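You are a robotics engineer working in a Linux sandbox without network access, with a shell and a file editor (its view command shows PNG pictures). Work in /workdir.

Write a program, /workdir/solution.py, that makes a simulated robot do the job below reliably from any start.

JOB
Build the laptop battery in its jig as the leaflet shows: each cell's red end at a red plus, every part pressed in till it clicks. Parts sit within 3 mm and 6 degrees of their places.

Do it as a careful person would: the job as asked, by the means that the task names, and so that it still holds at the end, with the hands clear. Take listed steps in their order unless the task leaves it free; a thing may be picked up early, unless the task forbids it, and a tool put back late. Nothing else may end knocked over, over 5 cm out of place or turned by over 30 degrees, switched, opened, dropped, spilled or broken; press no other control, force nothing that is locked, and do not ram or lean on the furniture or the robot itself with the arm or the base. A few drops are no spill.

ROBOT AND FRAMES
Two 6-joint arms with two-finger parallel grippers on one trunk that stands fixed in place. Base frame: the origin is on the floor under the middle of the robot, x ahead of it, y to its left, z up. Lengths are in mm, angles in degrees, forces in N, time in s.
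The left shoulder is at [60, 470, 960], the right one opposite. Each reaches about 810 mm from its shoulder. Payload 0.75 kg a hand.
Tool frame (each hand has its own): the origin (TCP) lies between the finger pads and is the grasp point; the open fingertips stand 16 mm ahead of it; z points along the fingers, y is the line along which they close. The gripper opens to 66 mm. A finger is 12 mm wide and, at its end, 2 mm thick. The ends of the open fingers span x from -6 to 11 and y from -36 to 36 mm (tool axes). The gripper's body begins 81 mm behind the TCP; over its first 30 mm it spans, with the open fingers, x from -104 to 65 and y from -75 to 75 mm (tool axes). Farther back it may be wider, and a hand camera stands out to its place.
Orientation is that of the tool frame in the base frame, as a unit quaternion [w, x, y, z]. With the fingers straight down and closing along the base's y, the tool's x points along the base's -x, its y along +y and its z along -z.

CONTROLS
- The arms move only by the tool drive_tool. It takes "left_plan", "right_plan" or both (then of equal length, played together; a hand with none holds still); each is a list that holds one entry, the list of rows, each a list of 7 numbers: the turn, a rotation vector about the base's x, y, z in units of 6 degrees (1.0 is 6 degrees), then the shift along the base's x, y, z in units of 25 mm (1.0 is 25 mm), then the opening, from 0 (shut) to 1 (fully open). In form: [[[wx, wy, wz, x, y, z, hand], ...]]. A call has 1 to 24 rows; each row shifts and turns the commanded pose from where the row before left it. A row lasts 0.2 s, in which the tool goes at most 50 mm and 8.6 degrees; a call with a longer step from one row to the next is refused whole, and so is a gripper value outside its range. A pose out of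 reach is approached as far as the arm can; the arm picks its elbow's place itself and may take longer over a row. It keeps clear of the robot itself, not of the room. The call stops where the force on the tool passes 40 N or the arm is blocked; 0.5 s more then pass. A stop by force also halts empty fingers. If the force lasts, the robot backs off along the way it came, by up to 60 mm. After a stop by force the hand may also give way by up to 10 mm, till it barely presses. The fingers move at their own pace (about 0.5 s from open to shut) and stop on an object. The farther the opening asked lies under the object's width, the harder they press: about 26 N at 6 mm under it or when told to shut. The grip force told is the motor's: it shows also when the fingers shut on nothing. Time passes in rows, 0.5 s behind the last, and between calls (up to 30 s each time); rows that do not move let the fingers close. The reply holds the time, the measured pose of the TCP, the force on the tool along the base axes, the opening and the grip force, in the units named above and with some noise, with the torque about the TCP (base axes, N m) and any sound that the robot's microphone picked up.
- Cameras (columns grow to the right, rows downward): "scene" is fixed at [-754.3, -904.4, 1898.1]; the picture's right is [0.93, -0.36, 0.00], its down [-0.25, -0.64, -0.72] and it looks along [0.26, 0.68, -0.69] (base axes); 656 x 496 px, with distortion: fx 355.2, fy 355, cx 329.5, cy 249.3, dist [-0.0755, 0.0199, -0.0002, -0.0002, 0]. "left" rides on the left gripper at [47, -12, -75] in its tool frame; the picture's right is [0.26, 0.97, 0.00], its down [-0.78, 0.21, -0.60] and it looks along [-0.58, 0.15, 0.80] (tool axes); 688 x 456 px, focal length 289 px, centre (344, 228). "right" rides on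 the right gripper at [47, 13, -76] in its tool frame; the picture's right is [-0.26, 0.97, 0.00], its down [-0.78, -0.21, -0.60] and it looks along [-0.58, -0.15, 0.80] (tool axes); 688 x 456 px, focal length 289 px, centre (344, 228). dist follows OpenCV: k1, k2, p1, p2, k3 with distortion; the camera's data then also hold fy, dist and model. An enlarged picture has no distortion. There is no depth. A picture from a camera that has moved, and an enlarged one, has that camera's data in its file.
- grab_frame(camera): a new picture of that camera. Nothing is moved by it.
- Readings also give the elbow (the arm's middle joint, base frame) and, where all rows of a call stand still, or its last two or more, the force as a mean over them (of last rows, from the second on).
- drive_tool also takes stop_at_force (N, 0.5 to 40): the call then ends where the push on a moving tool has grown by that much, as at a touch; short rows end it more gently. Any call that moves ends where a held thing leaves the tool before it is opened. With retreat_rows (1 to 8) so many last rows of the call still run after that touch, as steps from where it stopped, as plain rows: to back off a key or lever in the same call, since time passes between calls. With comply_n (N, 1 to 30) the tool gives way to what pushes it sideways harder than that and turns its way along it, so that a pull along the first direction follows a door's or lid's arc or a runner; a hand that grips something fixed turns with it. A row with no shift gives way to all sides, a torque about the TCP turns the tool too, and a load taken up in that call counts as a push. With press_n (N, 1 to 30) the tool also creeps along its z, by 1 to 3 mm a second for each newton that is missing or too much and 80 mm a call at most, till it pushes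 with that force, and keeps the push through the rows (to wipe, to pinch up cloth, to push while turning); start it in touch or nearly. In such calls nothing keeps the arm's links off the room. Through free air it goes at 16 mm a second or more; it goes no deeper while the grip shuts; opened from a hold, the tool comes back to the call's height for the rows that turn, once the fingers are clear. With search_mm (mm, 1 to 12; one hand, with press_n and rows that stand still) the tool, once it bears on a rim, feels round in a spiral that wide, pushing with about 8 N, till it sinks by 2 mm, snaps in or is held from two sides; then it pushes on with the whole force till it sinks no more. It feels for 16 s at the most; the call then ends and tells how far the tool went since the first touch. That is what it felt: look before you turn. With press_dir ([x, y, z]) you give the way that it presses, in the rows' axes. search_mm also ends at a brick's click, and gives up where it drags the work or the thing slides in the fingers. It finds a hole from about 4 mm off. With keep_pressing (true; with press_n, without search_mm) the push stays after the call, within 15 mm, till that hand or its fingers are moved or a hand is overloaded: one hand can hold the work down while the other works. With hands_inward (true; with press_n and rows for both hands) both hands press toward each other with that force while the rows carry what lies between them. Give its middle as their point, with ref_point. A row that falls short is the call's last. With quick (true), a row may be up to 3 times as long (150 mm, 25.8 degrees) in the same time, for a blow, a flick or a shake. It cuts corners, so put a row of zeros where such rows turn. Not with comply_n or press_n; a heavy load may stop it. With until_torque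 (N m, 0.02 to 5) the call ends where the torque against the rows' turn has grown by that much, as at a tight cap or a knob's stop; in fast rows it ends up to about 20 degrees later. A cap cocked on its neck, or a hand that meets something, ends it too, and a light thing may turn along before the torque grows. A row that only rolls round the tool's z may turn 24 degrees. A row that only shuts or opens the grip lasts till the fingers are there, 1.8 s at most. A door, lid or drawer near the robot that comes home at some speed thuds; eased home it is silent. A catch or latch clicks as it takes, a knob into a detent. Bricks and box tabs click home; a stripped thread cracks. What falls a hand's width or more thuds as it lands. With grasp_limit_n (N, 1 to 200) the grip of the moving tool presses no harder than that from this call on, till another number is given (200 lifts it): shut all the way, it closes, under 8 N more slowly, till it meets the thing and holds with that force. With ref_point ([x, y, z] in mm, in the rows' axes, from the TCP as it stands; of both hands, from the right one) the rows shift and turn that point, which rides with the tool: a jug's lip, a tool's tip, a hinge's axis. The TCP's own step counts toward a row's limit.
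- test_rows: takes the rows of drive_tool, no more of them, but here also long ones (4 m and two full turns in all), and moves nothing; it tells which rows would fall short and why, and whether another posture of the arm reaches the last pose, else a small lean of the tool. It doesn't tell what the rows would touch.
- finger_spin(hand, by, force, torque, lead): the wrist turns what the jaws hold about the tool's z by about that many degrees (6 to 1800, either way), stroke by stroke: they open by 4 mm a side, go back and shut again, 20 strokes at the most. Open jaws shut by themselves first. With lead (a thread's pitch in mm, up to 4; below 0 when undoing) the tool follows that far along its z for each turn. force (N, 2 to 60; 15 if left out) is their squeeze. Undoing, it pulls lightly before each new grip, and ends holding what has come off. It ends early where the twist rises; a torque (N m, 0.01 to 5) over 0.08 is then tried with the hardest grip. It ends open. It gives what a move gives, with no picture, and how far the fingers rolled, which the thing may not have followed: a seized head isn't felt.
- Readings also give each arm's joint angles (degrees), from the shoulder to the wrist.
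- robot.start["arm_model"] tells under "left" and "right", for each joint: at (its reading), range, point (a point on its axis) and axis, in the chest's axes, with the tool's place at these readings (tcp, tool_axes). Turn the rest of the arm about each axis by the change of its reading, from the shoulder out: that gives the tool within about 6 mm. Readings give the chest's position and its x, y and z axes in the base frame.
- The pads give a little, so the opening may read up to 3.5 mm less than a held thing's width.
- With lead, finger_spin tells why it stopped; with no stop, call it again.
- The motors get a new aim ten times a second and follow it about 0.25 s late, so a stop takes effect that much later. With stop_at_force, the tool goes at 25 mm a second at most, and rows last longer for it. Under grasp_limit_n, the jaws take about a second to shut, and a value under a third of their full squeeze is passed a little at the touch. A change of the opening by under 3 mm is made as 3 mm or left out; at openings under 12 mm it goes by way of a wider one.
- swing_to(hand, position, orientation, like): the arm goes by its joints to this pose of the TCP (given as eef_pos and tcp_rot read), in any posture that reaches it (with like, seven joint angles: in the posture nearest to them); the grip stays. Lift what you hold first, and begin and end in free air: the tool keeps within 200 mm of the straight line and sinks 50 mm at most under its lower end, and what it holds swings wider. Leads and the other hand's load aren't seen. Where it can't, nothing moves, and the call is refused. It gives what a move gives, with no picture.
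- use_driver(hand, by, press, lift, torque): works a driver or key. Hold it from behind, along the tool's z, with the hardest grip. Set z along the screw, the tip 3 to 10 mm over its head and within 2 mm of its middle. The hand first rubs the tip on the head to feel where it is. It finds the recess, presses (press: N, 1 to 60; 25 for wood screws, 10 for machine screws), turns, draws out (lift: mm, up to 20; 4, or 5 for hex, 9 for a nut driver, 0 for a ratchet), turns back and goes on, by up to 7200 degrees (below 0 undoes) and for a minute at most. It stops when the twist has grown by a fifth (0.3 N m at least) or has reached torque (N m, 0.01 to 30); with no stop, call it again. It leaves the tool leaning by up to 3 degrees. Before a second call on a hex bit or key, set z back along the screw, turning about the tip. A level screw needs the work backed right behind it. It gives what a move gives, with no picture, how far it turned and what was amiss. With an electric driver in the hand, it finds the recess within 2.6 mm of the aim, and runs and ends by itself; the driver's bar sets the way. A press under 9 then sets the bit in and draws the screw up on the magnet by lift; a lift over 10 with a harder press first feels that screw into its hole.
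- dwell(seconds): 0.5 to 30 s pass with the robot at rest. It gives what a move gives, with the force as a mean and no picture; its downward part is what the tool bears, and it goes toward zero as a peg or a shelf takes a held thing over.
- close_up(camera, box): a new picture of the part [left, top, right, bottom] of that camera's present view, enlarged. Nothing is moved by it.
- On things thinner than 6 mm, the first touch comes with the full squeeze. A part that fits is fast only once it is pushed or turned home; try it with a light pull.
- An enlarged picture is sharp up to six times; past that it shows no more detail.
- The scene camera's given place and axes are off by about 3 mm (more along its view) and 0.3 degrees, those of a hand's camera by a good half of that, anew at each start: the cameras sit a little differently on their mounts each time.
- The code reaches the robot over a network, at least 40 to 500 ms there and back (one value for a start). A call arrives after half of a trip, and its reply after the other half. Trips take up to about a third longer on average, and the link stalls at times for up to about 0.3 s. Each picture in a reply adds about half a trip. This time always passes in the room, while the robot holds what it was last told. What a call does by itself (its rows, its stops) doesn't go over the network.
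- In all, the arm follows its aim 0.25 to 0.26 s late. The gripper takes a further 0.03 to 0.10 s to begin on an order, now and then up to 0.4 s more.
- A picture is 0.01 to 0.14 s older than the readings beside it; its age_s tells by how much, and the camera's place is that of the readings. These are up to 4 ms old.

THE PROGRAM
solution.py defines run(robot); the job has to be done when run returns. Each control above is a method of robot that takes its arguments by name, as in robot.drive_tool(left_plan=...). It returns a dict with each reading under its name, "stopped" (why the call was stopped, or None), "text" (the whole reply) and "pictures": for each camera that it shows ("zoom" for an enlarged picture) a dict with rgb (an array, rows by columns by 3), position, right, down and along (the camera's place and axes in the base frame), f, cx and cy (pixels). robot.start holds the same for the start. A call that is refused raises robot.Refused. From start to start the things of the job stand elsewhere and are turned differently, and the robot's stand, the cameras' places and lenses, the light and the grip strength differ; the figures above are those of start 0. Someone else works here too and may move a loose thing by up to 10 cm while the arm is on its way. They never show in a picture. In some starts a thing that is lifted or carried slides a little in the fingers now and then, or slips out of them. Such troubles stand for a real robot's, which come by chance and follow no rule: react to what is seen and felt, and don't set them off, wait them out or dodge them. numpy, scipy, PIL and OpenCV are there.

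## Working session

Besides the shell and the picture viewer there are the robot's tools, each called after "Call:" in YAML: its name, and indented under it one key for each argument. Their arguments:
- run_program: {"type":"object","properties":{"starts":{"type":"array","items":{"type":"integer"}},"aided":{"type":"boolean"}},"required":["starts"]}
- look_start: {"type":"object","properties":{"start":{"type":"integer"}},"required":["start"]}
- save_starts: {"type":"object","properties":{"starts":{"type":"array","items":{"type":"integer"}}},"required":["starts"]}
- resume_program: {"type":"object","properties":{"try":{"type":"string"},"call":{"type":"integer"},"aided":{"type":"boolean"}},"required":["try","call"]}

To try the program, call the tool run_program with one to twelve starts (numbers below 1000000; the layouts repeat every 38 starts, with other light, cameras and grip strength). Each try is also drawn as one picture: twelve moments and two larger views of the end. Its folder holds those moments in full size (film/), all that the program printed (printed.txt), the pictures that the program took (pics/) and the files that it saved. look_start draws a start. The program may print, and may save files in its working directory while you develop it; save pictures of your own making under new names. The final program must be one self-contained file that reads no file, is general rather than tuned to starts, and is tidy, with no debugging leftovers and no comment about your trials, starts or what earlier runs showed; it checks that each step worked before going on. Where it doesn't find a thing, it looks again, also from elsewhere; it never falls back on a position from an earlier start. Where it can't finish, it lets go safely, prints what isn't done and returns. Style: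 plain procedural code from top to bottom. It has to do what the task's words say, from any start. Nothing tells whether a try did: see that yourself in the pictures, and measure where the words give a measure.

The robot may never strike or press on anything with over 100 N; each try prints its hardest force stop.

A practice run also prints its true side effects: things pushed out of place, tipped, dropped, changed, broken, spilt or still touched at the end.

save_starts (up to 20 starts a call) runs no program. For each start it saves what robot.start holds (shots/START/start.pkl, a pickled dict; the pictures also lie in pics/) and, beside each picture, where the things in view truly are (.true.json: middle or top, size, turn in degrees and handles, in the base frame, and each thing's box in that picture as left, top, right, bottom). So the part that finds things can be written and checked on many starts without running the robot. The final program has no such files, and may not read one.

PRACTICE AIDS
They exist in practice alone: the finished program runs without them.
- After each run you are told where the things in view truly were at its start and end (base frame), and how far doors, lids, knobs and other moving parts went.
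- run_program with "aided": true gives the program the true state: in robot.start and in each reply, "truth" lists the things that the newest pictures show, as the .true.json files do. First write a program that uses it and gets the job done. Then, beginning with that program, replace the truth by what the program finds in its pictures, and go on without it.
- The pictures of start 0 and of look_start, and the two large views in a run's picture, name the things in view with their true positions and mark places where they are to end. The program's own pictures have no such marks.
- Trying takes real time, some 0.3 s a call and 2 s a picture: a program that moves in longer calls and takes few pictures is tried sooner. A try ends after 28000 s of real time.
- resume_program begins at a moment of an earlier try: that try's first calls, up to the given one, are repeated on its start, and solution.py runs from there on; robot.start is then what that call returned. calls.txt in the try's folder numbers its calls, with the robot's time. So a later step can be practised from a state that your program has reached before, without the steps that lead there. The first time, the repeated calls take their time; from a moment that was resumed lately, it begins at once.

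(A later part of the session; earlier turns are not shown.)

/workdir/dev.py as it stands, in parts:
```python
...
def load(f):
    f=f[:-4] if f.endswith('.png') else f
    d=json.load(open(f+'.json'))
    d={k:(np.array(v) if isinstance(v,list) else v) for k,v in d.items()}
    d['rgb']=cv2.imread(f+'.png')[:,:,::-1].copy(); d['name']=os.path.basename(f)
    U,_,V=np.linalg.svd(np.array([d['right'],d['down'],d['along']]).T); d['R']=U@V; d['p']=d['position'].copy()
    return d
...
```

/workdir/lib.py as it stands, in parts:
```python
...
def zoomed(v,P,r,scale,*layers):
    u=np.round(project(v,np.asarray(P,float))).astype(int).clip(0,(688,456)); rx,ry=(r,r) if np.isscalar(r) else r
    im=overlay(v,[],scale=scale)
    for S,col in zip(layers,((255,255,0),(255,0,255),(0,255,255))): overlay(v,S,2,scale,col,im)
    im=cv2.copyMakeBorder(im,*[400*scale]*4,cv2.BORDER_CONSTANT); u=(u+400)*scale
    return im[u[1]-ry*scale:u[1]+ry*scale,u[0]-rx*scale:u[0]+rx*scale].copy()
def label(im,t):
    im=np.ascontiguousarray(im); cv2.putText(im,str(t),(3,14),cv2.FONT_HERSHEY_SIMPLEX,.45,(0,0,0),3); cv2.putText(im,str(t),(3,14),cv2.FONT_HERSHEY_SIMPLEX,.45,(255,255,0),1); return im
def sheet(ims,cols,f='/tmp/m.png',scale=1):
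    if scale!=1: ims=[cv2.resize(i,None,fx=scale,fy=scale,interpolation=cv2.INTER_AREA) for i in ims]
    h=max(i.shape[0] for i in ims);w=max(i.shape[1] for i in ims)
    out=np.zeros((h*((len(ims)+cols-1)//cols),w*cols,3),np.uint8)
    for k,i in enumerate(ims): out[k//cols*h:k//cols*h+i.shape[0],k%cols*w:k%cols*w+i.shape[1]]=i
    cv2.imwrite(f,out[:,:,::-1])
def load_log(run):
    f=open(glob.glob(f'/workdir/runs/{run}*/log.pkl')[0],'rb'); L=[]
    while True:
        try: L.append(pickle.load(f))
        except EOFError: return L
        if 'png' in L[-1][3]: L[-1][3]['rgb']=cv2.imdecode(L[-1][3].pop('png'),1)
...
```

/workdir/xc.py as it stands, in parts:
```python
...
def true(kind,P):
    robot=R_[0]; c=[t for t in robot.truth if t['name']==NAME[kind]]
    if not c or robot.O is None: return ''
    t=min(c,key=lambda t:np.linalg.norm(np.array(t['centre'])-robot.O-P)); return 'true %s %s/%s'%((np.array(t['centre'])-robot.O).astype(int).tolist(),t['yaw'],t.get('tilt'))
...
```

```bash
cd /workdir; awk '$1>=1 && $1<=211' runs/021_start7/trace.txt | grep -vE "look|settle|mount|held|lower|push" | cut -c1-170 | head -190
```

```text
5        jig r [ 60.  33.  61. -13.  79.  62.] share 0.83 seen 779 sur 0.5 [  0.36  -1.97   3.73 -52.04  30.31   0.16] 
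7        spot lid [109.53 -59.53   6.  ] share 1.00 seen 120 sur 0.0 paint 0.78/0.59 [124.28  13.76   5.97]
7        spot cell [ 53.01 185.84   6.  ] share 0.95 seen 62 sur 0.1 paint 0.81/0.72 [ 50.24 182.51   8.15]
7        spot plate [ -46.98 -180.8     6.  ] share 0.74 seen 27 sur 0.1 paint 0.72/0.55 [ -40.15 -225.04    8.52]
7        spot plate [ -50.64 -232.67    6.  ] share 0.78 seen 27 sur 0.1 paint 0.72/0.55 [ -40.07 -224.98    8.46]
7        spot controller [-66.79 -93.18   6.  ] share 0.98 seen 138 sur 0.0 paint 0.90/1.00 [-67.92 -92.88   2.38]
7        spot connector [28.75  4.87  6.  ] share 0.95 seen 22 sur 0.1 paint 0.50/0.36 [34.7  -1.24 11.13]
7        spot connector [-12.84 -50.75   6.  ] share 0.64 seen 39 sur 0.9 paint 0.30/0.50 [-14.27 -53.31  25.83]
7        spot connector [-26.68   1.9    6.  ] share 0.60 seen 50 sur 2.9 paint 0.37/0.38 [-14.93 -52.72  26.07]
7        spot connector [-26.63 -68.95   6.  ] share 0.60 seen 50 sur 0.3 paint 0.42/0.42 [-14.97 -56.43  25.57]
7        spot connector [ 16.41 111.51   6.  ] share 0.50 seen 44 sur 0.3 paint 0.53/0.33 [21.2  95.53 25.99]
7        spot connector [  7.89 -41.48   6.  ] share 0.60 seen 42 sur 0.3 paint 0.36/0.46 [-15.34 -52.94   9.56]
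7        spot connector [  20.94 -111.02    6.  ] share 0.65 seen 26 sur 0.6 paint 0.33/0.38 [  29.07 -108.77    8.12]
7        spot connector [-26.71  62.85   6.  ] share 0.56 seen 39 sur 0.3 paint 0.27/0.42 [-13.84   5.23  25.62]
9        spot lid [126.23  57.18   6.  ] share 1.00 seen 190 sur 0.1 paint 0.66/0.57 [122.94  14.16   7.06]
9        spot cell [ 53.82 195.08   6.  ] share 0.92 seen 150 sur 0.0 paint 0.90/0.97 [ 50.42 180.96   8.4 ]
9        spot cell [  5.63 189.14   6.  ] share 1.00 seen 65 sur 0.0 paint 0.81/0.64 [ -0.31 180.46   9.42]
9        spot connector [ 31.92 -46.44   6.  ] share 0.68 seen 62 sur 0.9 paint 0.43/0.32 [ 18.75 -65.02   8.43]
9        spot connector [-24.11 -74.95   6.  ] share 0.56 seen 100 sur 0.5 paint 0.11/0.50 [-13.07 -53.46  31.85]
9        spot connector [  -3.81 -116.59    6.  ] share 0.82 seen 33 sur 0.2 paint 0.30/0.27 [ -14.12 -105.79    9.85]
9        spot connector [ -0.92 -68.36   6.  ] share 0.70 seen 57 sur 1.3 paint 0.40/0.32 [ 19.76 -53.55   6.92]
9        spot connector [-16.07 -47.05   6.  ] share 0.57 seen 54 sur 5.2 paint 0.48/0.46 [-18.32 -55.78   6.23]
9        spot connector [  5.67 -46.93   6.  ] share 0.72 seen 64 sur 0.6 paint 0.58/0.39 [ 18.07 -74.66   9.43]
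9        spot connector [ 23.27 -70.7    6.  ] share 0.70 seen 63 sur 1.9 paint 0.62/0.38 [ 18.18 -69.72   9.67]
9        spot connector [-16.13  23.1    6.  ] share 0.60 seen 78 sur 0.1 paint 0.49/0.21 [-20.34  14.4    9.34]
11        spot lid [107.82 -67.31   6.  ] share 1.00 seen 226 sur 0.0 paint 0.75/0.53 [124.23  13.9    6.08]
11        spot plate [ -41.41 -233.56    6.  ] share 0.80 seen 94 sur 0.1 paint 0.87/1.00 [ -40.08 -223.68    8.35]
11        spot plate [ -41.28 -180.94    6.  ] share 0.85 seen 119 sur 0.0 paint 0.86/0.96 [ -39.99 -174.73    9.33]
11        spot connector [128.07 -27.63   6.  ] share 0.66 seen 112 sur 0.3 paint 0.60/1.00 [123.81 -46.52  12.44]
13        spot lid [99.43  7.27  6.  ] share 1.00 seen 337 sur 0.0 paint 0.77/0.74 [124.44  14.02   6.  ]
19        jig l [-50.  24.  77. -10.  68. -31.] share 0.87 seen 1573 sur 5.3 [-2.05  3.3  -1.26 -3.11 -6.75  5.75] 
21        spot lid [125.65  37.91   6.  ] share 1.00 seen 186 sur 0.0 paint 0.84/0.73 [123.73  13.91   6.7 ]
21        spot cell [  0.88 193.8    6.  ] share 0.94 seen 82 sur 0.0 paint 0.90/1.00 [  0.27 180.59   8.86]
21        spot cell [237.6   84.61   6.  ] share 0.18 seen 82 sur 6.8 paint 0.01/1.00 [240.93  81.86   8.36]
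21        spot cell [ 237.94 -108.09    6.  ] share 0.04 seen 25 sur 5.4 paint 0.17/0.58 [ 228.29 -113.88    8.53]
21        spot cell [217.78 -53.57   6.  ] share 0.00 seen 25 sur 3.9 paint 0.27/0.59 [ 227.9  -115.62    8.61]
21        spot cell [202.67  40.86   6.  ] share 0.06 seen 84 sur 0.0 paint 0.21/1.00 [207.17  40.75   5.87]
21        spot cell [200.63 131.96   6.  ] share 0.00 seen 0 sur 0.0 paint 0.26/0.19 [203.38 181.9    8.63]
21        spot cell [271.75 201.4    6.  ] share 0.14 seen 21 sur 0.7 paint -0.02/0.37 [247.79 199.4    3.18]
23        spot lid [139.99 102.75   6.  ] share 0.99 seen 364 sur 0.0 paint 0.88/0.88 [123.97  13.95   6.5 ]
23        spot cell [-102.16  153.1     6.  ] share 1.00 seen 41 sur 0.1 paint 0.78/0.65 [-98.97 144.26   8.55]
26        spot cell [ 189.26 -174.48    6.  ] share 0.09 seen 55 sur 0.4 paint 0.16/0.81 [ 198.89 -166.52    5.36]
26        spot connector [  -3.16 -110.63    6.  ] share 0.48 seen 48 sur 0.4 paint 0.48/0.34 [  19.68 -110.27    8.  ]
26        spot connector [-26.26 -79.01   6.  ] share 0.71 seen 28 sur 0.1 paint 0.46/0.64 [ -23.56 -107.88   21.43]
26        spot connector [ 29.22 -79.15   6.  ] share 0.57 seen 69 sur 0.2 paint 0.49/0.45 [ 19.79 -76.23  10.26]
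26        spot connector [ -7.66 118.39   6.  ] share 0.41 seen 147 sur 0.0 paint 0.62/0.62 [-16.11  80.89  13.14]
26        spot connector [ -3.36 -90.03   6.  ] share 0.37 seen 75 sur 0.6 paint 0.42/0.41 [-22.65 -48.67  13.59]
26        spot connector [-16.59 -49.     6.  ] share 0.51 seen 87 sur 2.5 paint 0.46/0.25 [-16.08 -53.78   8.63]
26        spot connector [  5.09 -48.59   6.  ] share 0.55 seen 82 sur 0.3 paint 0.43/0.38 [ 19.47 -79.63   8.01]
28        spot cell [-112.18  159.01    6.  ] share 0.89 seen 84 sur 0.0 paint 0.84/1.00 [-99.14 144.75   8.33]
28        spot cell [ -1.04 274.66   6.  ] share 0.94 seen 47 sur 0.1 paint 0.66/0.64 [  0.3  267.04  10.96]
28        spot cell [ 50.29 289.56   6.  ] share 0.92 seen 65 sur 0.1 paint 0.78/0.88 [ 50.21 272.18   9.18]
28        spot cell [-138.78  193.94    6.  ] share 1.00 seen 2 sur 0.0 paint 0.85/1.00 [-99.92 145.81   8.34]
28        spot cell [-133.1    95.84    6.  ] share 0.00 seen 0 sur 0.0 paint 0.84/1.00 [-99.59 145.41   7.57]
28        spot connector [-13.46 -45.91   6.  ] share 0.37 seen 106 sur 1.2 paint 0.52/0.67 [-16.26 -48.4    6.88]
28        spot connector [  6.56 -47.75   6.  ] share 0.48 seen 92 sur 4.8 paint 0.50/0.67 [-16.88 -54.92   6.7 ]
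28        spot connector [ 27.68 -18.84   6.  ] share 1.00 seen 9 sur 3.7 paint 0.61/0.67 [35.2   0.74  1.  ]
28        spot connector [ 6.56 -9.84  6.  ] share 0.46 seen 104 sur 1.4 paint 0.39/0.43 [-15.48  22.17  13.01]
28        spot connector [-29.19  -5.82   6.  ] share 0.40 seen 122 sur 0.6 paint 0.45/0.38 [-15.81  16.57   8.55]
28        spot connector [-29.08 -64.93   6.  ] share 0.54 seen 76 sur 4.0 paint 0.39/0.58 [-14.49 -65.51  12.3 ]
28        spot connector [ 16.71 -13.34   6.  ] share 0.68 seen 22 sur 0.2 paint 0.61/0.38 [33.7   0.02  3.02]
28        spot connector [44.61 -1.55  6.  ] share 0.89 seen 18 sur 0.3 paint 0.57/0.32 [34.49 -0.1   3.02]
30    search [  5.88  12.66 277.93] left 167 ['cell', 'connector']
30        spot cell [ -3.84 383.98   6.  ] share 0.00 seen 39 sur 0.0 paint 0.23/0.71 [ 29.8  409.15   0.61]
30        spot cell [-92.98 323.69   6.  ] share 0.96 seen 74 sur 0.0 paint 0.79/1.00 [-83.2  306.09   8.65]
30        spot cell [ -1.16 272.64   6.  ] share 1.00 seen 78 sur 0.0 paint 0.87/1.00 [  0.24 269.76   8.47]
30        spot connector [290.6   23.52   6.  ] share 0.80 seen 5 sur 0.0 paint 0.56/0.27 [306.22  29.45   1.03]
30        spot connector [ 26.57 -28.79   6.  ] share 1.00 seen 22 sur 0.7 paint 0.54/0.38 [32.73  1.3  25.41]
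30        spot connector [-16.21 -40.15   6.  ] share 0.63 seen 27 sur 0.1 paint 0.37/0.38 [-15.12 -56.32   8.76]
30        spot connector [  5.65 -42.48   6.  ] share 0.82 seen 22 sur 0.1 paint 0.47/0.27 [ 22.46 -59.14  11.41]
30        spot connector [-28.63  -2.34   6.  ] share 0.71 seen 35 sur 0.1 paint 0.37/0.38 [-15.16 -56.32   8.93]
30        spot connector [-28.55 -64.67   6.  ] share 0.63 seen 27 sur 0.1 paint 0.37/0.38 [-14.94 -56.28   8.76]
30        spot connector [-15.75 -68.54   6.  ] share 0.70 seen 27 sur 0.3 paint 0.30/0.42 [-14.84 -56.45   8.79]
30        spot connector [-16.24  22.42   6.  ] share 0.61 seen 18 sur 0.0 paint 0.39/0.32 [-18.29  11.06  20.37]
33    search [252.87  86.16 143.76] left 135 ['connector']
35    search [ 69.24  -6.86 180.26] left 133 ['connector']
35        spot connector [-13.3  -14.46   6.  ] share 0.65 seen 74 sur 0.3 paint 0.44/0.55 [ 21.43 -37.5   26.17]
35        spot connector [  8.62 -19.27   6.  ] share 0.63 seen 60 sur 0.8 paint 0.45/0.68 [38.91  0.41  8.06]
35        spot connector [ 24.75 -10.24   6.  ] share 0.85 seen 54 sur 0.7 paint 0.68/0.50 [35.26  0.31  6.47]
35        spot connector [40.28 -1.78  6.  ] share 0.78 seen 54 sur 0.5 paint 0.68/0.50 [35.61  0.23  7.18]
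35        spot connector [-31.06  -3.26   6.  ] share 0.55 seen 51 sur 0.2 paint 0.38/0.54 [-15.34 -52.64   8.55]
35        spot connector [ 10.98 113.64   6.  ] share 0.76 seen 46 sur 0.5 paint 0.44/0.46 [ 28.55 109.74   5.08]
35        spot connector [-31.17  63.55   6.  ] share 0.58 seen 57 sur 0.3 paint 0.44/0.36 [-0.23 89.39 12.77]
35        spot connector [-15.4  112.09   6.  ] share 0.52 seen 27 sur 0.8 paint 0.35/0.24 [-11.9  103.08   6.39]
41    search [-19.33 -84.97 168.87] left 132 ['connector']
41        spot connector [ -15.43 -111.36    6.  ] share 0.47 seen 38 sur 0.2 paint 0.50/0.50 [ -16.71 -106.71   17.64]
41        spot connector [-26.71 -66.35   6.  ] share 0.55 seen 106 sur 1.0 paint 0.42/0.42 [-15.8  -55.49  17.17]
41        spot connector [-14.83 -49.79   6.  ] share 0.66 seen 106 sur 0.0 paint 0.45/0.71 [-13.6  -37.64  17.51]
41        spot connector [  6.84 -49.83   6.  ] share 0.79 seen 89 sur 0.3 paint 0.37/0.41 [36.29 -1.06 17.17]
41        spot connector [ 29.7  -53.67   6.  ] share 0.71 seen 65 sur 0.8 paint 0.26/0.32 [ 20.97 -52.74   7.59]
43    search [ 75.45 -55.39 169.11] left 120 ['connector']
43        spot connector [-59.65 -48.34   6.  ] share 0.59 seen 51 sur 0.2 paint 0.32/0.62 [-14.06 -39.79   2.65]
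43        spot connector [ 25.38 -34.84   6.  ] share 0.84 seen 32 sur 1.3 paint 0.48/0.42 [35.65 -1.27  5.65]
43        spot connector [-30.89  -3.81   6.  ] share 0.57 seen 124 sur 0.5 paint 0.42/0.68 [-12.5    0.88  19.42]
43        spot connector [-30.76 -62.96   6.  ] share 0.51 seen 100 sur 4.0 paint 0.53/0.35 [-20.66 -54.5    6.54]
43        spot connector [ -16.94 -111.8     6.  ] share 0.64 seen 70 sur 0.1 paint 0.58/0.45 [ -13.45 -109.17   11.31]
43        spot connector [-13.59 -49.58   6.  ] share 0.51 seen 125 sur 10.7 paint 0.46/0.42 [-14.76 -51.73   9.71]
43        spot connector [  8.01 -49.62   6.  ] share 0.55 seen 133 sur 0.1 paint 0.27/0.45 [ 19.07 -54.86  18.91]
49    search [-23.98  42.1  180.27] left 114 ['connector']
49        spot connector [-15.38  10.94   6.  ] share 0.55 seen 97 sur 5.6 paint 0.62/0.59 [-20.55   1.17   6.18]
49        spot connector [6.24 8.11 6.  ] share 0.44 seen 81 sur 0.1 paint 0.58/0.74 [-15.71   0.89  14.05]
49        spot connector [30.48  3.59  6.  ] share 0.85 seen 62 sur 0.0 paint 0.70/0.50 [36.09  0.87  7.23]
49        spot connector [-27.25   5.96   6.  ] share 0.58 seen 95 sur 3.6 paint 0.53/0.56 [-20.28   9.11   6.59]
49        spot connector [-27.37  60.71   6.  ] share 0.48 seen 96 sur 0.1 paint 0.55/0.74 [-15.81   0.93  14.12]
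49        spot connector [18.63 -1.88  6.  ] share 0.87 seen 62 sur 0.0 paint 0.70/0.50 [36.14  0.93  7.19]
49        spot connector [-4.21  0.76  6.  ] share 0.60 seen 87 sur 0.1 paint 0.46/0.92 [-16.57   2.26   7.35]
54    seen controller share 0.97 seen 198 sur 0.8 paint 0.92/1.00 [  5.95  92.13  -5.5  -68.09 -93.     2.37] true [-68, -93, 2] 83.0/90
54 evidence 1.829220307959727
57    seen controller share 0.98 seen 393 sur 0.3 paint 0.95/1.00 [  5.76  90.46  -5.75 -68.06 -92.95   2.42] true [-68, -93, 2] 83.0/90
57 evidence 4.7436138777774035
57 off 134.85010170040664 0 0
57 PLAN controller [-68.06 -92.95   2.42] 4.5 r w18 tip[2, 0, 0] a[1.0, -0.0, 0.0] | l w5 tip[0, -30, 3] a[0.0, 0.3, -1.0] @[111, -27, 65]
60    pick share 0.98 seen 229 sur 0.0 paint 0.88/0.82 [-68.05 -93.06   2.39] true [-68, -93, 2] 83.0/90
67 PLAN controller [-68.34 -92.89  31.42] 4.2 r w18 tip[2, -1, 0] a[1.0, -0.0, -0.0] | l w5 tip[0, -33, 3] a[0.0, 0.3, -1.0] @[110, -27, 65]
75    offer share 0.90 seen 96 sur 1.0 paint 0.52/0.61 [ 0.26 -1.15 -0.19 -0.56  0.72 -0.21] [110.8  -25.28  68.49] true [111, -25, 69] -165.0/38
77    offer share 0.93 seen 138 sur 0.6 paint 0.54/0.69 [ 0.31  0.32 -0.29 -0.74  0.55 -0.42] [111.04 -25.49  68.47] true [111, -25, 69] -165.0/38
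90 PLAN controller [111.86 -25.57  68.48] 0.4 l w5 tip[0, -33, 2] a[-0.0, 0.3, -1.0]
93        shell share 0.88 seen 626 sur 0.0 [ 0.    0.   -0.01 -0.01  0.    0.01]
99 in 2.319331945806756
101   !! ['heard: snap'] None left [22.23 32.82 14.65] [-0.2  2.3  9.7]
107    seen controller share 0.95 seen 145 sur 0.1 paint 0.68/0.35 [   0.24    0.36 -179.89   22.27   -0.04   11.62] true [22, 0, 12] -90.0/0
107 evidence 0.03241540691105338
107 off 0.7360698960102422 1 0
107 ========= controller [22.  0. 12.] cpu 67 t 339.2
109    seen connector share 0.72 seen 57 sur 6.6 paint -0.22/0.23 [  0.43 104.92   1.35 -19.81   0.33   7.1 ] 
111    seen connector share 0.44 seen 77 sur 0.7 paint 0.56/0.50 [  2.43   4.33 -88.58 -13.21 -41.71   3.71] true [-79, -367, -3] -67.0/90
114    seen connector share 0.53 seen 218 sur 1.5 paint 0.28/0.67 [  1.17  76.93   1.96 -22.69 -13.32  24.24] 
114        spot connector [-16.61 -47.57   6.  ] share 0.50 seen 42 sur 5.7 paint 0.45/0.20 [-15.5  -44.36   8.02]
114        spot connector [  5.   -47.45   6.  ] share 0.36 seen 58 sur 1.1 paint 0.27/0.09 [-12.84 -43.45  13.35]
114        spot connector [-16.59  91.78   6.  ] share 0.69 seen 58 sur 4.3 paint 0.28/0.30 [-25.51  60.92  25.65]
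114        spot connector [-16.59  22.05   6.  ] share 0.33 seen 61 sur 0.1 paint 0.56/0.35 [-16.56  19.8    9.49]
114        spot connector [ 5.04 91.66  6.  ] share 0.70 seen 57 sur 3.3 paint 0.28/0.30 [-25.39  61.55  25.68]
114        spot connector [ 5.03 22.06  6.  ] share 0.44 seen 84 sur 0.3 paint 0.17/0.14 [-21.28  21.28  28.64]
114        spot connector [  7.77 -54.99   6.  ] share 0.42 seen 125 sur 0.4 paint 0.64/0.50 [-13.78 -43.72  17.59]
114        spot connector [-13.72 -52.97   6.  ] share 0.41 seen 152 sur 0.1 paint 0.62/0.53 [-16.22 -36.2   28.15]
114        spot connector [ -1.51 -88.12   6.  ] share 0.42 seen 124 sur 0.1 paint 0.64/0.44 [-13.51 -44.38  17.16]
114        spot connector [-24.96 -71.48   6.  ] share 0.59 seen 70 sur 0.2 paint 0.66/0.53 [-16.73 -41.13  30.95]
114        spot connector [ 21.63 -76.21   6.  ] share 0.41 seen 121 sur 0.1 paint 0.64/0.44 [-13.34 -45.13  16.7 ]
114        spot connector [-25.21 -18.8    6.  ] share 0.38 seen 132 sur 0.5 paint 0.66/0.47 [-12.87 -45.68  17.8 ]
114        spot connector [-15.76  23.05   6.  ] share 0.48 seen 79 sur 0.7 paint 0.62/0.47 [-13.3  -43.03   3.95]
114        spot connector [ 5.78 22.82  6.  ] share 0.36 seen 147 sur 1.4 paint 0.58/0.50 [-14.41 -37.25  24.76]
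114        spot connector [-25.94  89.56   6.  ] share 0.53 seen 138 sur 0.1 paint 0.43/0.24 [-16.83  71.09  29.96]
114        spot connector [-16.82  20.46   6.  ] share 0.55 seen 196 sur 0.6 paint 0.37/0.45 [-25.49  12.65  23.16]
114        spot connector [-16.95  90.41   6.  ] share 0.55 seen 128 sur 0.8 paint 0.40/0.24 [-16.61  79.06  25.32]
114        spot connector [ -6.8  120.56   6.  ] share 0.53 seen 137 sur 0.1 paint 0.43/0.24 [-16.83  71.09  30.02]
114        spot connector [ 4.63 90.3   6.  ] share 0.54 seen 138 sur 0.0 paint 0.43/0.24 [-16.8   71.1   29.95]
114        spot connector [ 4.73 20.58  6.  ] share 0.37 seen 234 sur 0.1 paint 0.28/0.44 [-15.65 -27.49  20.38]
116    search [-97.24 -68.28 247.3 ] left 167 ['connector']
116        spot connector [-11.99 114.69   6.  ] share 0.78 seen 40 sur 1.6 paint 0.43/0.40 [-27.65  59.07  28.29]
116        spot connector [ 29.36 -76.26   6.  ] share 0.87 seen 23 sur 0.1 paint 0.30/0.23 [ 15.85 -76.28  20.24]
116        spot connector [-16.93 -48.49   6.  ] share 0.60 seen 30 sur 0.2 paint 0.54/0.41 [-14.2  -49.66  11.72]
116        spot connector [  4.85 -48.54   6.  ] share 0.58 seen 36 sur 0.4 paint 0.54/0.41 [-14.26 -49.68  11.81]
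116        spot connector [-17.02  21.81   6.  ] share 0.66 seen 38 sur 0.1 paint 0.46/0.35 [-26.63  65.09  20.49]
116        spot connector [ 4.84 21.9   6.  ] share 0.54 seen 24 sur 0.0 paint 0.37/0.17 [-10.97  21.8    7.42]
116        spot connector [ 15.49 113.47   6.  ] share 0.65 seen 26 sur 0.4 paint 0.16/0.07 [ 9.43 86.27  9.1 ]
118    search [ 24.73  38.14 183.25] left 140 ['connector']
118        spot connector [-12.72  45.85   6.  ] share 0.60 seen 42 sur 0.7 paint 0.05/0.33 [-15.22  91.84   3.29]
118        spot connector [-29.36  61.68   6.  ] share 0.56 seen 62 sur 1.3 paint 0.50/0.39 [-17.9   79.33   9.03]
118        spot connector [-14.62  60.04   6.  ] share 0.52 seen 69 sur 0.1 paint 0.13/0.35 [-17.    82.1   12.55]
118        spot connector [ 8.14 40.88  6.  ] share 0.43 seen 63 sur 6.8 paint 0.46/0.21 [11.08 92.12 10.37]
118        spot connector [-19.54 112.14   6.  ] share 0.60 seen 35 sur 1.2 paint 0.32/0.38 [-15.23  92.73   6.28]
118        spot connector [26.6  73.91  6.  ] share 0.77 seen 53 sur 0.2 paint 0.22/0.41 [22.56 78.53  9.26]
118        spot connector [-15.6   92.45   6.  ] share 0.60 seen 63 sur 7.4 paint 0.31/0.42 [-14.54  80.48   8.71]
124    search [-18.78 -76.98 172.88] left 132 ['connector']
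124        spot connector [ -16.87 -111.41    6.  ] share 0.85 seen 61 sur 0.6 paint 0.61/0.45 [ -19.3  -105.99   30.01]
124        spot connector [-26.61 -66.51   6.  ] share 0.71 seen 83 sur 2.4 paint 0.37/0.25 [-16.79 -62.53  18.35]
124        spot connector [-14.79 -49.63   6.  ] share 0.68 seen 68 sur 0.2 paint 0.32/0.25 [-17.03 -62.66  18.76]
124        spot connector [  6.87 -49.63   6.  ] share 0.67 seen 90 sur 0.0 paint 0.41/0.29 [-16.76 -58.37  18.31]
124        spot connector [-26.7  -25.82   6.  ] share 0.67 seen 89 sur 0.0 paint 0.43/0.29 [-16.77 -58.45  18.36]
129    search [-16.78  51.44 168.2 ] left 120 ['connector']
129        spot connector [-27.63  60.9    6.  ] share 0.74 seen 118 sur 7.7 paint 0.17/0.45 [-14.78  65.87   9.03]
129        spot connector [ 5.96 22.57  6.  ] share 0.56 seen 106 sur 0.3 paint 0.39/0.46 [-16.58  19.14  17.35]
129        spot connector [-4.44  9.71  6.  ] share 0.60 seen 106 sur 0.0 paint 0.40/0.71 [-16.69  23.88  18.37]
129        spot connector [45.89 -0.95  6.  ] share 0.91 seen 45 sur 0.1 paint 0.77/1.00 [112.06 -23.66  15.49]
129        spot connector [-15.87  92.72   6.  ] share 0.57 seen 114 sur 3.8 paint 0.22/0.26 [-9.77 94.58  9.76]
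129        spot connector [ 5.8  92.54  6.  ] share 0.45 seen 103 sur 1.1 paint 0.55/0.39 [-20.58  82.62   8.11]
131    search [ 56.68 110.   168.26] left 119 ['connector']
131        spot connector [  2.58 110.76   6.  ] share 0.43 seen 125 sur 2.0 paint 0.48/0.46 [-11.77 100.97  11.94]
131        spot connector [-14.86  76.01   6.  ] share 0.53 seen 122 sur 0.6 paint 0.62/0.56 [-19.43  81.08   7.79]
131        spot connector [ 7.   79.83  6.  ] share 0.55 seen 137 sur 0.1 paint 0.29/0.46 [-14.84  69.73   9.21]
131        spot connector [-30.94  67.29   6.  ] share 0.67 seen 76 sur 0.1 paint 0.19/0.54 [-15.03  70.54   1.82]
131        spot connector [25.1  86.53  6.  ] share 0.37 seen 91 sur 0.6 paint 0.53/0.50 [ 24.   104.98   6.56]
131        spot connector [-7.83 77.36  6.  ] share 0.61 seen 121 sur 1.3 paint 0.65/0.58 [-19.64  70.17   6.95]
131        spot connector [15.28 82.79  6.  ] share 0.51 seen 167 sur 1.1 paint 0.52/0.75 [ 21.76 101.8   23.22]
136    search [ -25.46 -135.91  190.05] left 116 ['connector']
136        spot connector [  -0.69 -110.12    6.  ] share 0.49 seen 59 sur 2.2 paint 0.68/0.46 [ -21.62 -110.24    6.  ]
136        spot connector [ 29.53 -76.11   6.  ] share 0.62 seen 61 sur 1.3 paint 0.45/0.64 [ -14.36 -110.7     7.92]
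136        spot connector [-26.22 -86.47   6.  ] share 0.63 seen 57 sur 3.9 paint 0.67/0.50 [ -21.69 -109.35    5.99]
136        spot connector [ -3.1 -82.7   6. ] share 0.55 seen 65 sur 5.1 paint 0.61/0.64 [ -13.96 -111.5     8.17]
136        spot connector [ 172.18 -298.01    6.  ] share 0.13 seen 23 sur 0.1 paint 0.76/1.00 [ 198.66 -320.02    4.27]
```

```bash
cd /workdir; awk '$1>=136 && $1<=211' runs/021_start7/trace.txt | grep -vE "look|settle|mount|held|lower|push" | grep -vE "spot connector \[ *-?[0-3]?[0-9]\.[0-9]* +-?1?[0-9]?[0-9]\." | cut -c1-170 | head -70; echo; awk '$1>=1 && $1<=51' runs/021_start3/trace.txt | grep -vE "look|settle|mount|held|lower|push" | grep -vE "spot connector \[ *-?[0-3]?[0-9]\.[0-9]* +-?1?[0-9]?[0-9]\." | cut -c1-170 | head -70
```

```text
136    search [ -25.46 -135.91  190.05] left 116 ['connector']
136        spot connector [ 172.18 -298.01    6.  ] share 0.13 seen 23 sur 0.1 paint 0.76/1.00 [ 198.66 -320.02    4.27]
139    search [106.18 -53.75 179.2 ] left 110 ['connector']
139        spot connector [ 315.35 -206.43    6.  ] share 0.66 seen 32 sur 2.1 paint 0.62/0.82 [ 300.5  -188.53   -2.6 ]
141    seen connector share 0.53 seen 40 sur 0.1 paint 0.59/1.00 [  74.15   69.8   -68.27  303.8  -202.41   -2.45] 
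143    seen connector share 0.47 seen 112 sur 3.6 paint 0.54/1.00 [  -0.04   -2.95   -2.18  294.28 -195.02    0.33] 
146    seen connector share 0.51 seen 207 sur 0.0 paint 0.71/1.00 [   1.64   91.2    -2.57  300.7  -195.38   -2.43] 
146        spot connector [ 180.54 -299.4     6.  ] share 0.04 seen 50 sur 0.1 paint 0.62/1.00 [ 154.8  -323.55    6.64]
146        spot connector [ 301.92 -181.42    6.  ] share 0.41 seen 140 sur 2.1 paint 0.58/1.00 [ 295.28 -195.33    2.11]
148    search [ 189.51 -237.09  249.45] left 167 ['connector']
150    search [ 223.99 -293.33  265.27] left 144 ['connector']
150        spot connector [ 319.95 -123.32    6.  ] share 0.13 seen 54 sur 0.5 paint 0.72/1.00 [ 326.18 -118.48    0.84]
150        spot connector [ 176.86 -301.82    6.  ] share 0.75 seen 4 sur 0.2 paint 0.42/0.27 [ 181.98 -278.62    8.82]
152    search [ 248.79 -112.1   150.52] left 120 ['connector']
154    search [ 218.18 -258.74  162.45] left 120 ['connector']
154        spot connector [ 177.79 -300.58    6.  ] share 0.06 seen 68 sur 0.5 paint 0.06/1.00 [ 178.83 -288.37    8.35]
160    search [ -4.83  10.72 186.17] left 111 ['connector']
165    search [  19.07 -173.18  176.62] left 103 ['connector']
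170    search [-14.53  39.98 171.26] left 100 ['connector']
170        spot connector [45.76 -0.9   6.  ] share 0.57 seen 124 sur 0.2 paint 0.39/1.00 [ 93.01 -37.74  21.06]
175    search [  26.99 -127.1   173.58] left 96 ['connector']
177    search [ -0.49 -40.27 185.34] left 95 ['connector']
177        spot connector [45.33  0.91  6.  ] share 0.81 seen 74 sur 0.2 paint 0.51/0.64 [36.38  1.87  7.02]
183    search [-11.83 102.81 169.84] left 94 ['connector']
185    search [-89.64  39.51 171.5 ] left 90 ['connector']
190    search [ 75.12 -85.47 176.18] left 88 ['connector']
195    search [ 30.59  31.6  167.76] left 88 ['connector']
195        spot connector [44.83 -0.97  6.  ] share 0.65 seen 71 sur 3.7 paint 0.25/1.00 [ 94.49 -41.21   9.74]
200    search [ 214.05 -344.21  261.73] left 87 ['connector']
200        spot connector [ 176.62 -302.62    6.  ] share 0.58 seen 19 sur 0.2 paint 0.44/0.45 [ 184.32 -293.64    8.06]
202    search [ 234.06 -366.57  272.28] left 84 ['connector']
202        spot connector [ 329.29 -209.9     6.  ] share 0.27 seen 37 sur 0.3 paint 0.67/1.00 [ 341.76 -174.32   -1.22]
202        spot connector [ 177.02 -303.09    6.  ] share 0.24 seen 54 sur 0.3 paint 0.15/1.00 [ 179.71 -291.85    8.64]
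204    search [ 196.5  -389.61  276.01] left 80 ['connector']
204        spot connector [ -75.   -374.14    6.  ] share 0.43 seen 21 sur 0.0 paint 0.58/0.67 [ -76.71 -377.13    0.62]
204        spot connector [ 176.62 -302.86    6.  ] share 0.39 seen 75 sur 0.1 paint 0.10/1.00 [ 185.46 -294.84    7.81]
207    search [ -34.56 -334.59  155.26] left 75 ['connector']
207        spot connector [ -78.44 -365.87    6.  ] share 0.97 seen 73 sur 0.0 paint 0.74/0.85 [ -79.5  -367.32   -1.96]
209    seen connector share 0.98 seen 61 sur 0.1 paint 0.76/1.00 [ -18.7    90.41   18.02  -79.92 -367.17   -2.45] true [-79, -367, -3] -67.0/90
209 evidence -0.9107135049055621
211    seen connector share 0.94 seen 137 sur 0.0 paint 0.76/1.00 [  18.16  -87.14   18.49  -79.8  -366.99   -2.33] true [-79, -367, -3] -67.0/90
211 evidence 1.8759286585890087
211 off 391.3967551140262 0 0
211 PLAN connector [ -79.8  -366.99   -2.33] 4.0 r w17 tip[-1, 0, 0] a[-1.0, -0.3, 0.0] | l w31 tip[0, 0, 1] a[0.3, 0.0, -1.0] @[111, -25, 65]

5        jig r [43. 29. 68. 11. 74. 41.] share 0.87 seen 1494 sur 4.8 [   4.87    3.34   -2.89  -19.23 -108.42    1.78] 
7        spot lid [148.54 -17.34   6.  ] share 1.00 seen 208 sur 0.0 paint 0.88/0.93 [165.35 -48.94   6.25]
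7        spot cell [ 72.16 174.49   6.  ] share 0.57 seen 35 sur 3.0 paint -0.02/0.22 [ 93.4  184.91  13.47]
7        spot cell [ 77.97 188.48   6.  ] share 0.60 seen 35 sur 3.0 paint -0.02/0.21 [ 93.35 184.94  13.51]
7        spot cell [  9.03 176.08   6.  ] share 0.91 seen 22 sur 0.0 paint 0.47/0.22 [ -0.04 181.06   9.34]
7        spot plate [ -42.36 -232.84    6.  ] share 0.65 seen 48 sur 0.3 paint 0.86/1.00 [ -39.93 -224.19    8.21]
7        spot plate [ -41.98 -180.99    6.  ] share 0.81 seen 52 sur 0.0 paint 0.86/1.00 [ -39.97 -175.6     8.7 ]
7        spot controller [  64.56 -292.75    6.  ] share 0.62 seen 16 sur 0.2 paint -0.16/0.31 [ 131.78 -307.47    4.52]
7        spot connector [ -40.1  -239.84    6.  ] share 0.00 seen 3 sur 0.0 paint 0.35/0.22 [ -27.15 -290.96    8.5 ]
9        spot cell [-48.69 170.99   6.  ] share 0.91 seen 45 sur 0.1 paint 0.70/0.47 [-50.12 179.87   8.69]
9        spot cell [102.2  165.04   6.  ] share 0.77 seen 53 sur 0.0 paint 0.75/0.70 [ 86.75 163.8    8.95]
11        spot connector [  90.17 -214.35    6.  ] share 1.00 seen 35 sur 0.0 paint 0.77/1.00 [  89.1  -213.33    4.24]
13        spot controller [ 106.66 -277.74    6.  ] share 1.00 seen 77 sur 0.1 paint 0.66/0.81 [ 101.61 -285.65    1.94]
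19        jig l [-57.  37.  55.   3.  75. -57.] share 0.79 seen 1280 sur 0.4 [ -0.55   1.41  -0.31 -10.45  11.45  -0.99] 
21        spot cell [ -0.4 192.6   6. ] share 0.92 seen 88 sur 0.0 paint 0.91/1.00 [  0.28 180.9    7.77]
21        spot cell [-46.39 178.27   6.  ] share 0.98 seen 50 sur 0.0 paint 0.70/0.50 [-50.32 179.16   9.16]
21        spot cell [ 82.25 166.58   6.  ] share 0.98 seen 84 sur 0.1 paint 0.66/1.00 [ 90.36 168.     7.14]
23        spot cell [-43.79 159.85   6.  ] share 0.90 seen 120 sur 0.0 paint 0.80/0.94 [  0.39 180.53   8.72]
26        spot cell [-49.64 182.45   6.  ] share 0.99 seen 109 sur 0.0 paint 0.80/0.80 [-50.22 178.94   9.38]
28        spot cell [-52.14 174.73   6.  ] share 0.97 seen 108 sur 0.0 paint 0.80/0.72 [-49.89 179.64   8.6 ]
34    search [-19.56 -15.6  270.89] left 146 ['cell']
36    search [-19.37  37.89 269.55] left 114 ['cell']
41    search [-27.98 157.21 272.15] left 105 ['cell']
41        spot cell [ -0.77 267.09   6.  ] share 0.98 seen 82 sur 0.0 paint 0.75/1.00 [  0.06 269.62   7.82]
41        spot cell [-50.71 176.62   6.  ] share 1.00 seen 73 sur 0.2 paint 0.74/1.00 [-50.26 179.3    7.21]
41        spot cell [ 19.14 376.73   6.  ] share 0.93 seen 80 sur 0.0 paint 0.63/1.00 [ 15.53 368.73   0.14]
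43    search [ 15.2  173.31 264.42] left 73 ['cell']
43        spot cell [-97.68 326.45   6.  ] share 0.85 seen 47 sur 0.1 paint 0.67/0.46 [-98.14 333.4    7.15]
45    search [-102.23  314.66  189.32] left 66 ['cell']
45        spot cell [-96.67 331.78   6.  ] share 0.86 seen 145 sur 0.0 paint 0.87/1.00 [-98.7  334.75   5.16]
49    seen controller share 0.92 seen 152 sur 0.1 paint 0.92/1.00 [ -83.7    59.8    82.23  102.05 -286.08    1.9 ] true [102, -286, 2] -161.0/90
49 evidence 2.238566179708626
51    seen controller share 0.89 seen 358 sur 0.7 paint 0.90/1.00 [ -81.55   58.69   83.83  102.01 -285.99    2.36] true [102, -286, 2] -161.0/90
51 evidence 4.520083123302087
51 off 354.3441158106261 0 0
51 PLAN controller [ 102.01 -285.99    2.36] 6.0 r w18 tip[2, 0, 0] a[1.0, -0.0, 0.0] | l w5 tip[0, 33, 4] a[-0.0, -0.7, -0.7] @[-96, 44, 65]
```

```bash
cd /workdir; grep -hE "seen (cell|plate|connector|lid|controller)|off " runs/021_start7/trace.txt | cut -c1-160 | tail -75
```

```text
281    seen plate share 0.90 seen 240 sur 0.0 paint 0.70/1.00 [   0.55    0.29   90.06  -40.05 -174.88    9.92] true [-40, -175, 9] -90.0/0
281 off 143.88019926816241 0 0
311    seen plate share 0.92 seen 132 sur 0.2 paint 0.62/0.58 [  0.09  -0.92  90.2   -4.33 -35.64  12.66] true [-4, -36, 12] -90.0/0
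311 off 0.8834747230636589 1 0
313    seen plate share 0.88 seen 81 sur 2.6 paint 0.44/1.00 [  10.43   -9.74   89.18  -39.94 -221.87    6.09] true [-40, -225, 9] -90.0/0
315    seen plate share 0.86 seen 206 sur 0.0 paint 0.71/1.00 [   0.03    0.18   90.38  -40.1  -225.06    9.72] true [-40, -225, 9] -90.0/0
315 off 263.13333080083606 0 0
353    seen plate share 0.95 seen 107 sur 0.2 paint 0.60/0.63 [  0.48   0.59 -90.38  -4.27  35.42  12.55] true [-4, 35, 12] 90.0/0
353 off 0.6225268867878511 1 0
355    seen cell share 1.00 seen 96 sur 0.2 paint 0.74/1.00 [ -1.11  -0.35  32.63 -99.24 144.11   7.87] true [-99, 144, 9] -58.0/179
357    seen cell share 0.92 seen 193 sur 0.3 paint 0.88/1.00 [ -0.82  -0.27  32.51 -99.   144.13   8.83] true [-99, 144, 9] -58.0/179
357 off 243.40446453562376 0 0
388    seen cell share 0.97 seen 110 sur 0.5 paint 0.77/0.81 [ -1.85 -15.     0.2    6.86 -70.9   12.55] true [7, -72, 12] -90.0/176
388 off 1.6376261440224658 0 0
407    seen cell share 0.99 seen 91 sur 1.8 paint 0.68/0.69 [  0.15   0.    -0.     6.8  -69.66  14.96] true [7, -71, 12] -90.0/180
409    seen cell share 0.91 seen 198 sur 1.1 paint 0.66/0.78 [  3.07  -0.    -0.22   6.74 -69.84  14.34] true [7, -71, 12] -90.0/180
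409 off 4.249619389878878 1 1
442    seen cell share 1.00 seen 90 sur 1.6 paint 0.69/0.69 [ -0.69   0.    -0.11   6.23 -69.41  13.88] true [7, -71, 12] -90.0/180
442 off 2.791844229104347 0 0
460    seen cell share 0.99 seen 91 sur 0.7 paint 0.63/0.69 [  0.27   0.     0.02   6.31 -69.39  15.49] true [7, -71, 12] -90.0/180
462    seen cell share 0.93 seen 164 sur 2.8 paint 0.75/0.88 [ -0.96   0.     0.07   6.67 -70.37  12.41] true [7, -71, 12] -90.0/180
462 off 1.1639258051969763 0 1
480    seen cell share 0.97 seen 93 sur 2.0 paint 0.69/0.72 [  0.09  -0.     0.06   6.28 -69.49  15.06] true [7, -71, 12] -90.0/180
482    seen cell share 0.87 seen 202 sur 2.2 paint 0.77/0.83 [ -1.     0.     0.01   6.58 -70.47  12.4 ] true [7, -71, 12] -90.0/180
482 off 1.1021251080929537 0 2
500    seen cell share 0.97 seen 91 sur 2.1 paint 0.77/0.69 [  0.13   0.    -0.03   6.28 -69.64  15.14] true [7, -71, 12] -90.0/180
502    seen cell share 0.86 seen 202 sur 2.2 paint 0.82/0.81 [ -0.94   0.     0.03   6.59 -70.56  12.47] true [7, -71, 12] -90.0/180
502 off 1.0989972537364077 0 3
508    seen cell share 0.96 seen 104 sur 1.0 paint 0.91/1.00 [  0.55   0.02  -0.14   0.02 179.92   7.65] true [0, 180, 9] -90.0/0
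510    seen cell share 0.94 seen 196 sur 0.6 paint 0.92/1.00 [ -1.08   0.02  -0.3    0.05 180.63   8.41] true [0, 180, 9] -90.0/0
510 off 180.81951181314108 0 0
536    seen cell share 0.97 seen 101 sur 0.9 paint 0.77/0.82 [-0.89  0.    0.05  6.46  0.51 13.76] true [7, -1, 12] -90.0/0
536 off 2.319091865763264 0 0
550    seen cell share 0.99 seen 91 sur 0.7 paint 0.69/0.83 [ 0.12 -0.    0.12  6.9   1.24 15.23] true [7, 0, 12] -90.0/0
552    seen cell share 0.83 seen 188 sur 0.1 paint 0.68/0.90 [ 1.11  0.    0.18  6.93  0.89 15.07] true [7, 0, 12] -90.0/0
552 off 3.8108894393059805 1 1
570    seen cell share 0.97 seen 93 sur 0.3 paint 0.58/0.83 [ 0.48 -0.    0.27  6.32  1.01 15.89] true [7, -1, 12] -90.0/0
572    seen cell share 0.92 seen 187 sur 2.9 paint 0.65/0.90 [ 0.45 -0.    0.01  6.5   0.37 12.57] true [7, -1, 12] -90.0/0
572 off 0.9080368446524362 1 2
574    seen cell share 0.98 seen 95 sur 0.3 paint 0.85/1.00 [ -1.43  -0.    -0.01  49.63 180.63   7.91] true [50, 180, 9] -90.0/0
576    seen cell share 0.91 seen 198 sur 0.2 paint 0.88/1.00 [ -0.94  -0.    -0.05  49.92 180.59   8.57] true [50, 180, 9] -90.0/0
576 off 117.95278304780655 0 0
603    seen cell share 0.99 seen 101 sur 1.7 paint 0.81/0.73 [-1.33  0.01  0.37  6.51 72.48 13.46] true [7, 71, 12] -89.0/0
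603 off 2.678683632535684 0 0
616    seen cell share 0.94 seen 94 sur 0.5 paint 0.72/0.75 [ 0.18 -0.    0.39  6.67 71.35 12.68] true [7, 71, 12] -89.0/0
616 off 0.8540408513121035 1 1
618    seen cell share 0.92 seen 101 sur 0.3 paint 0.91/1.00 [  -0.01   -0.05 -179.9    -0.37  269.85    7.77] true [0, 270, 9] 90.0/0
620    seen cell share 0.90 seen 213 sur 0.4 paint 0.95/1.00 [  -0.01    2.26 -179.93   -0.04  269.44    8.39] true [0, 270, 9] 90.0/0
620 off 405.72861870715747 0 0
654    seen cell share 0.96 seen 106 sur 0.7 paint 0.65/0.92 [ -1.84   0.    -0.4  -16.08 -70.51  12.69] true [-16, -71, 12] -90.0/9
654 off 1.9760021789383153 0 0
669    seen cell share 1.00 seen 98 sur 0.5 paint 0.53/0.97 [ -1.65  -0.    -0.08 -15.8  -70.49  11.98] true [-16, -71, 12] -90.0/9
669 off 1.1090314205820349 1 1
675    seen cell share 1.00 seen 98 sur 1.0 paint 0.74/1.00 [  1.43   0.01  -0.09  49.86 270.57   8.19] true [50, 270, 9] -90.0/0
677    seen cell share 0.95 seen 206 sur 0.9 paint 0.85/1.00 [ -1.13   0.02  -0.33  50.   270.78   8.89] true [50, 270, 9] -90.0/0
677 off 278.655015242986 0 0
704    seen cell share 0.94 seen 96 sur 0.5 paint 0.71/0.94 [ -0.28  -0.     0.22 -15.91   0.65  13.19] true [-16, -1, 12] -90.0/0
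704 off 1.5189617010139527 0 0
720    seen cell share 0.96 seen 93 sur 1.7 paint 0.68/0.94 [  0.29   0.     0.07 -15.18   1.27  15.61] true [-16, 0, 12] -90.0/0
723    seen cell share 0.89 seen 188 sur 1.7 paint 0.65/0.98 [ -0.16   0.     0.07 -15.49   0.65  13.11] true [-16, 0, 12] -90.0/0
723 off 1.3597549846876242 1 1
726    seen cell share 0.93 seen 105 sur 0.4 paint 0.91/1.00 [ -1.99  -0.    -0.38 -82.9  305.85   8.73] true [-83, 305, 9] -90.0/0
728    seen cell share 0.91 seen 201 sur 0.0 paint 0.83/1.00 [ -1.93  -0.    -0.29 -82.92 305.86   8.82] true [-83, 305, 9] -90.0/0
728 off 244.41844787082331 0 0
754    seen cell share 0.99 seen 98 sur 2.0 paint 0.71/0.91 [ -1.67  -0.    -0.04 -15.68  72.28  14.02] true [-15, 70, 12] -90.0/22
756    seen cell share 0.97 seen 196 sur 1.7 paint 0.73/0.92 [ -0.74  -0.    -0.13 -15.65  70.86  11.9 ] true [-15, 70, 12] -90.0/22
756 off 0.5456109662556646 0 0
769    seen cell share 1.00 seen 94 sur 0.2 paint 0.73/0.92 [ -0.68  -0.    -0.05 -15.56  71.03  11.28] true [-15, 70, 12] -90.0/23
769 off 1.101989656045034 1 1
771    seen lid share 1.00 seen 251 sur 0.3 paint 0.90/0.94 [ -1.95   0.14 169.84 123.45  14.2    6.63] true [124, 14, 7] -100.0/0
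773    seen lid share 1.00 seen 528 sur 0.1 paint 0.94/0.97 [ -0.06  -0.73 -10.15 123.53  14.2    6.41] true [124, 14, 7] -100.0/0
773 off 145.1795401159504 0 0
805    seen lid share 0.97 seen 274 sur 0.2 paint 0.79/0.62 [ 0.05 -0.02 -0.09  0.5  -0.61 18.44] true [0, -1, 19] -90.0/0
808    seen lid share 0.96 seen 608 sur 0.1 paint 0.83/0.69 [ 0.06 -0.33 -0.11  0.37 -0.52 18.75] true [0, -1, 19] -90.0/0
808 off 0.8737951911426606 1 0
```

```bash
cd /workdir; grep -hE "seen connector" runs/021_start7/trace.txt runs/021_start3/trace.txt | cut -c1-160 | tail -6; grep -n "connector" src_bak1/c_models.py; python - <<'E'
import json,glob
for f in sorted(glob.glob('shots/3/pics/*.true.json'))[:1]:
    d=json.load(open(f)); 
    for t in (d if isinstance(d,list) else d.get('things',d)): print(t)
E
ls start0/pics pics | head -20
```

```text
209    seen connector share 0.98 seen 61 sur 0.1 paint 0.76/1.00 [ -18.7    90.41   18.02  -79.92 -367.17   -2.45] true [-79, -367, -3] -67.0/90
211    seen connector share 0.94 seen 137 sur 0.0 paint 0.76/1.00 [  18.16  -87.14   18.49  -79.8  -366.99   -2.33] true [-79, -367, -3] -67.0/90
272    seen connector share 1.00 seen 60 sur 0.3 paint 0.81/0.82 [ 1.37 -0.36  0.87 37.02  0.31 11.28] true [37, 0, 12] -89.0/0
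181    seen connector share 1.00 seen 50 sur 0.2 paint 0.71/1.00 [ -99.52   46.96   97.98   89.1  -213.41    4.85] true [89, -213, 5] 42.0/90
184    seen connector share 1.00 seen 105 sur 0.5 paint 0.81/1.00 [  98.51  -44.13   98.82   89.   -213.2     5.02] true [89, -213, 5] 42.0/90
259    seen connector share 1.00 seen 45 sur 0.2 paint 0.81/0.82 [ 0.21  0.06  0.16 36.91 -0.25 12.33] true [37, 0, 12] -90.0/0
100:    connector = {"solids": [box((-5.4, 5.4), (-15.4, 15.4), (-8.4, 8.4))], "half": (5.5, 15.5, 8.5), "paint": [],
120:        connector["paint"] += (dots(LIGHT, [s * 5.5], (-12, -4, 4, 12), (-5.5, 0, 5.5), (s, 0, 0))
122:    kinds = {"cell": cell, "plate": plate, "controller": controller, "connector": connector, "lid": lid}
131:STEPS = ([("controller", frame(p=(22, 0, 12))), ("connector", frame(p=(37, 0, 11.5)))]
135:COUNTS = {"lid": 1, "cell": 6, "plate": 2, "controller": 1, "connector": 1}
{'name': 'controller board', 'centre': [520.0, -414.0, 750.0], 'size': [120.0, 5.0, 18.0], 'yaw': -161.0, 'tilt': 90, 'foot_top_z': [748.0, 753.0]}
{'name': 'battery connector', 'centre': [507.0, -341.0, 753.0], 'size': [31.0, 11.0, 17.0], 'yaw': 42.0, 'tilt': 90, 'foot_top_z': [748.0, 759.0]}
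{'name': 'contact plate', 'centre': [378.0, -303.0, 757.0], 'size': [4.0, 44.0, 18.0], 'yaw': -90.0, 'tilt': 0, 'foot_top_z': [748.0, 766.0]}
{'name': 'contact plate', 'centre': [378.0, -353.0, 757.0], 'size': [4.0, 44.0, 18.0], 'yaw': -90.0, 'tilt': 0, 'foot_top_z': [748.0, 766.0]}
{'name': 'battery cell', 'centre': [319.0, 207.0, 754.0], 'size': [65.0, 18.0, 18.0], 'yaw': 113.0, 'tilt': 11, 'foot_top_z': [739.0, 770.0], 'box': [398, 58, 465, 90]}
{'name': 'battery cell', 'centre': [418.0, 142.0, 757.0], 'size': [65.0, 18.0, 18.0], 'yaw': 90.0, 'tilt': 0, 'foot_top_z': [748.0, 766.0], 'box': [316, 134, 373, 163]}
{'name': 'battery cell', 'centre': [433.0, 240.0, 749.0], 'size': [65.0, 18.0, 18.0], 'yaw': -113.0, 'tilt': 0, 'foot_top_z': [740.0, 758.0], 'box': [391, 156, 436, 195]}
{'name': 'battery cell', 'centre': [368.0, 52.0, 757.0], 'size': [65.0, 18.0, 18.0], 'yaw': 90.0, 'tilt': 0, 'foot_top_z': [748.0, 766.0], 'box': [238, 62, 306, 99]}
{'name': 'battery cell', 'centre': [418.0, 52.0, 757.0], 'size': [65.0, 18.0, 18.0], 'yaw': -90.0, 'tilt': 0, 'foot_top_z': [748.0, 766.0], 'box': [236, 112, 298, 144]}
{'name': 'battery cell', 'centre': [508.0, 39.0, 757.0], 'size': [65.0, 18.0, 18.0], 'yaw': -27.0, 'tilt': 0, 'foot_top_z': [748.0, 766.0], 'box': [231, 171, 269, 213]}
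{'name': 'battery lid', 'centre': [584.0, -177.0, 755.0], 'size': [234.0, 56.0, 13.0], 'yaw': -65.0, 'tilt': 0, 'foot_top_z': [748.0, 761.0]}
{'name': 'battery shell', 'centre': [427.0, -128.0, 758.0], 'size': [234.0, 74.0, 20.0], 'yaw': -90.0, 'tilt': 0, 'foot_top_z': [748.0, 768.0], 'box': [0, 26, 211, 135]}
{'name': 'battery parts board', 'centre': [463.0, -128.0, 748.0], 'size': [640.0, 300.0, 16.0], 'yaw': -90.0, 'tilt': 0, 'foot_top_z': [740.0, 756.0], 'box': [0, 0, 416, 263]}
pics:

start0/pics:
000_left.json
000_left.png
000_right.json
000_right.png
000_scene.json
000_scene.png
```

```bash
cd /workdir; export OMP_NUM_THREADS=1 OPENBLAS_NUM_THREADS=1; cat > t23.py <<'E'
from lib import *
ims=[]
for run in ('021_start3','021_start7'):
    for tag,n,h,v in load_log(run):
        if v.get('kind')=='connector' and tag in('seen','pick','offer') and n>180: ims.append(label(zoomed(v,v['P'][:3,3],(45,45),3),f'{run[-1]} {n} {tag}'))
sheet(ims,6)
E
python t23.py
```

```text
(no output)
```

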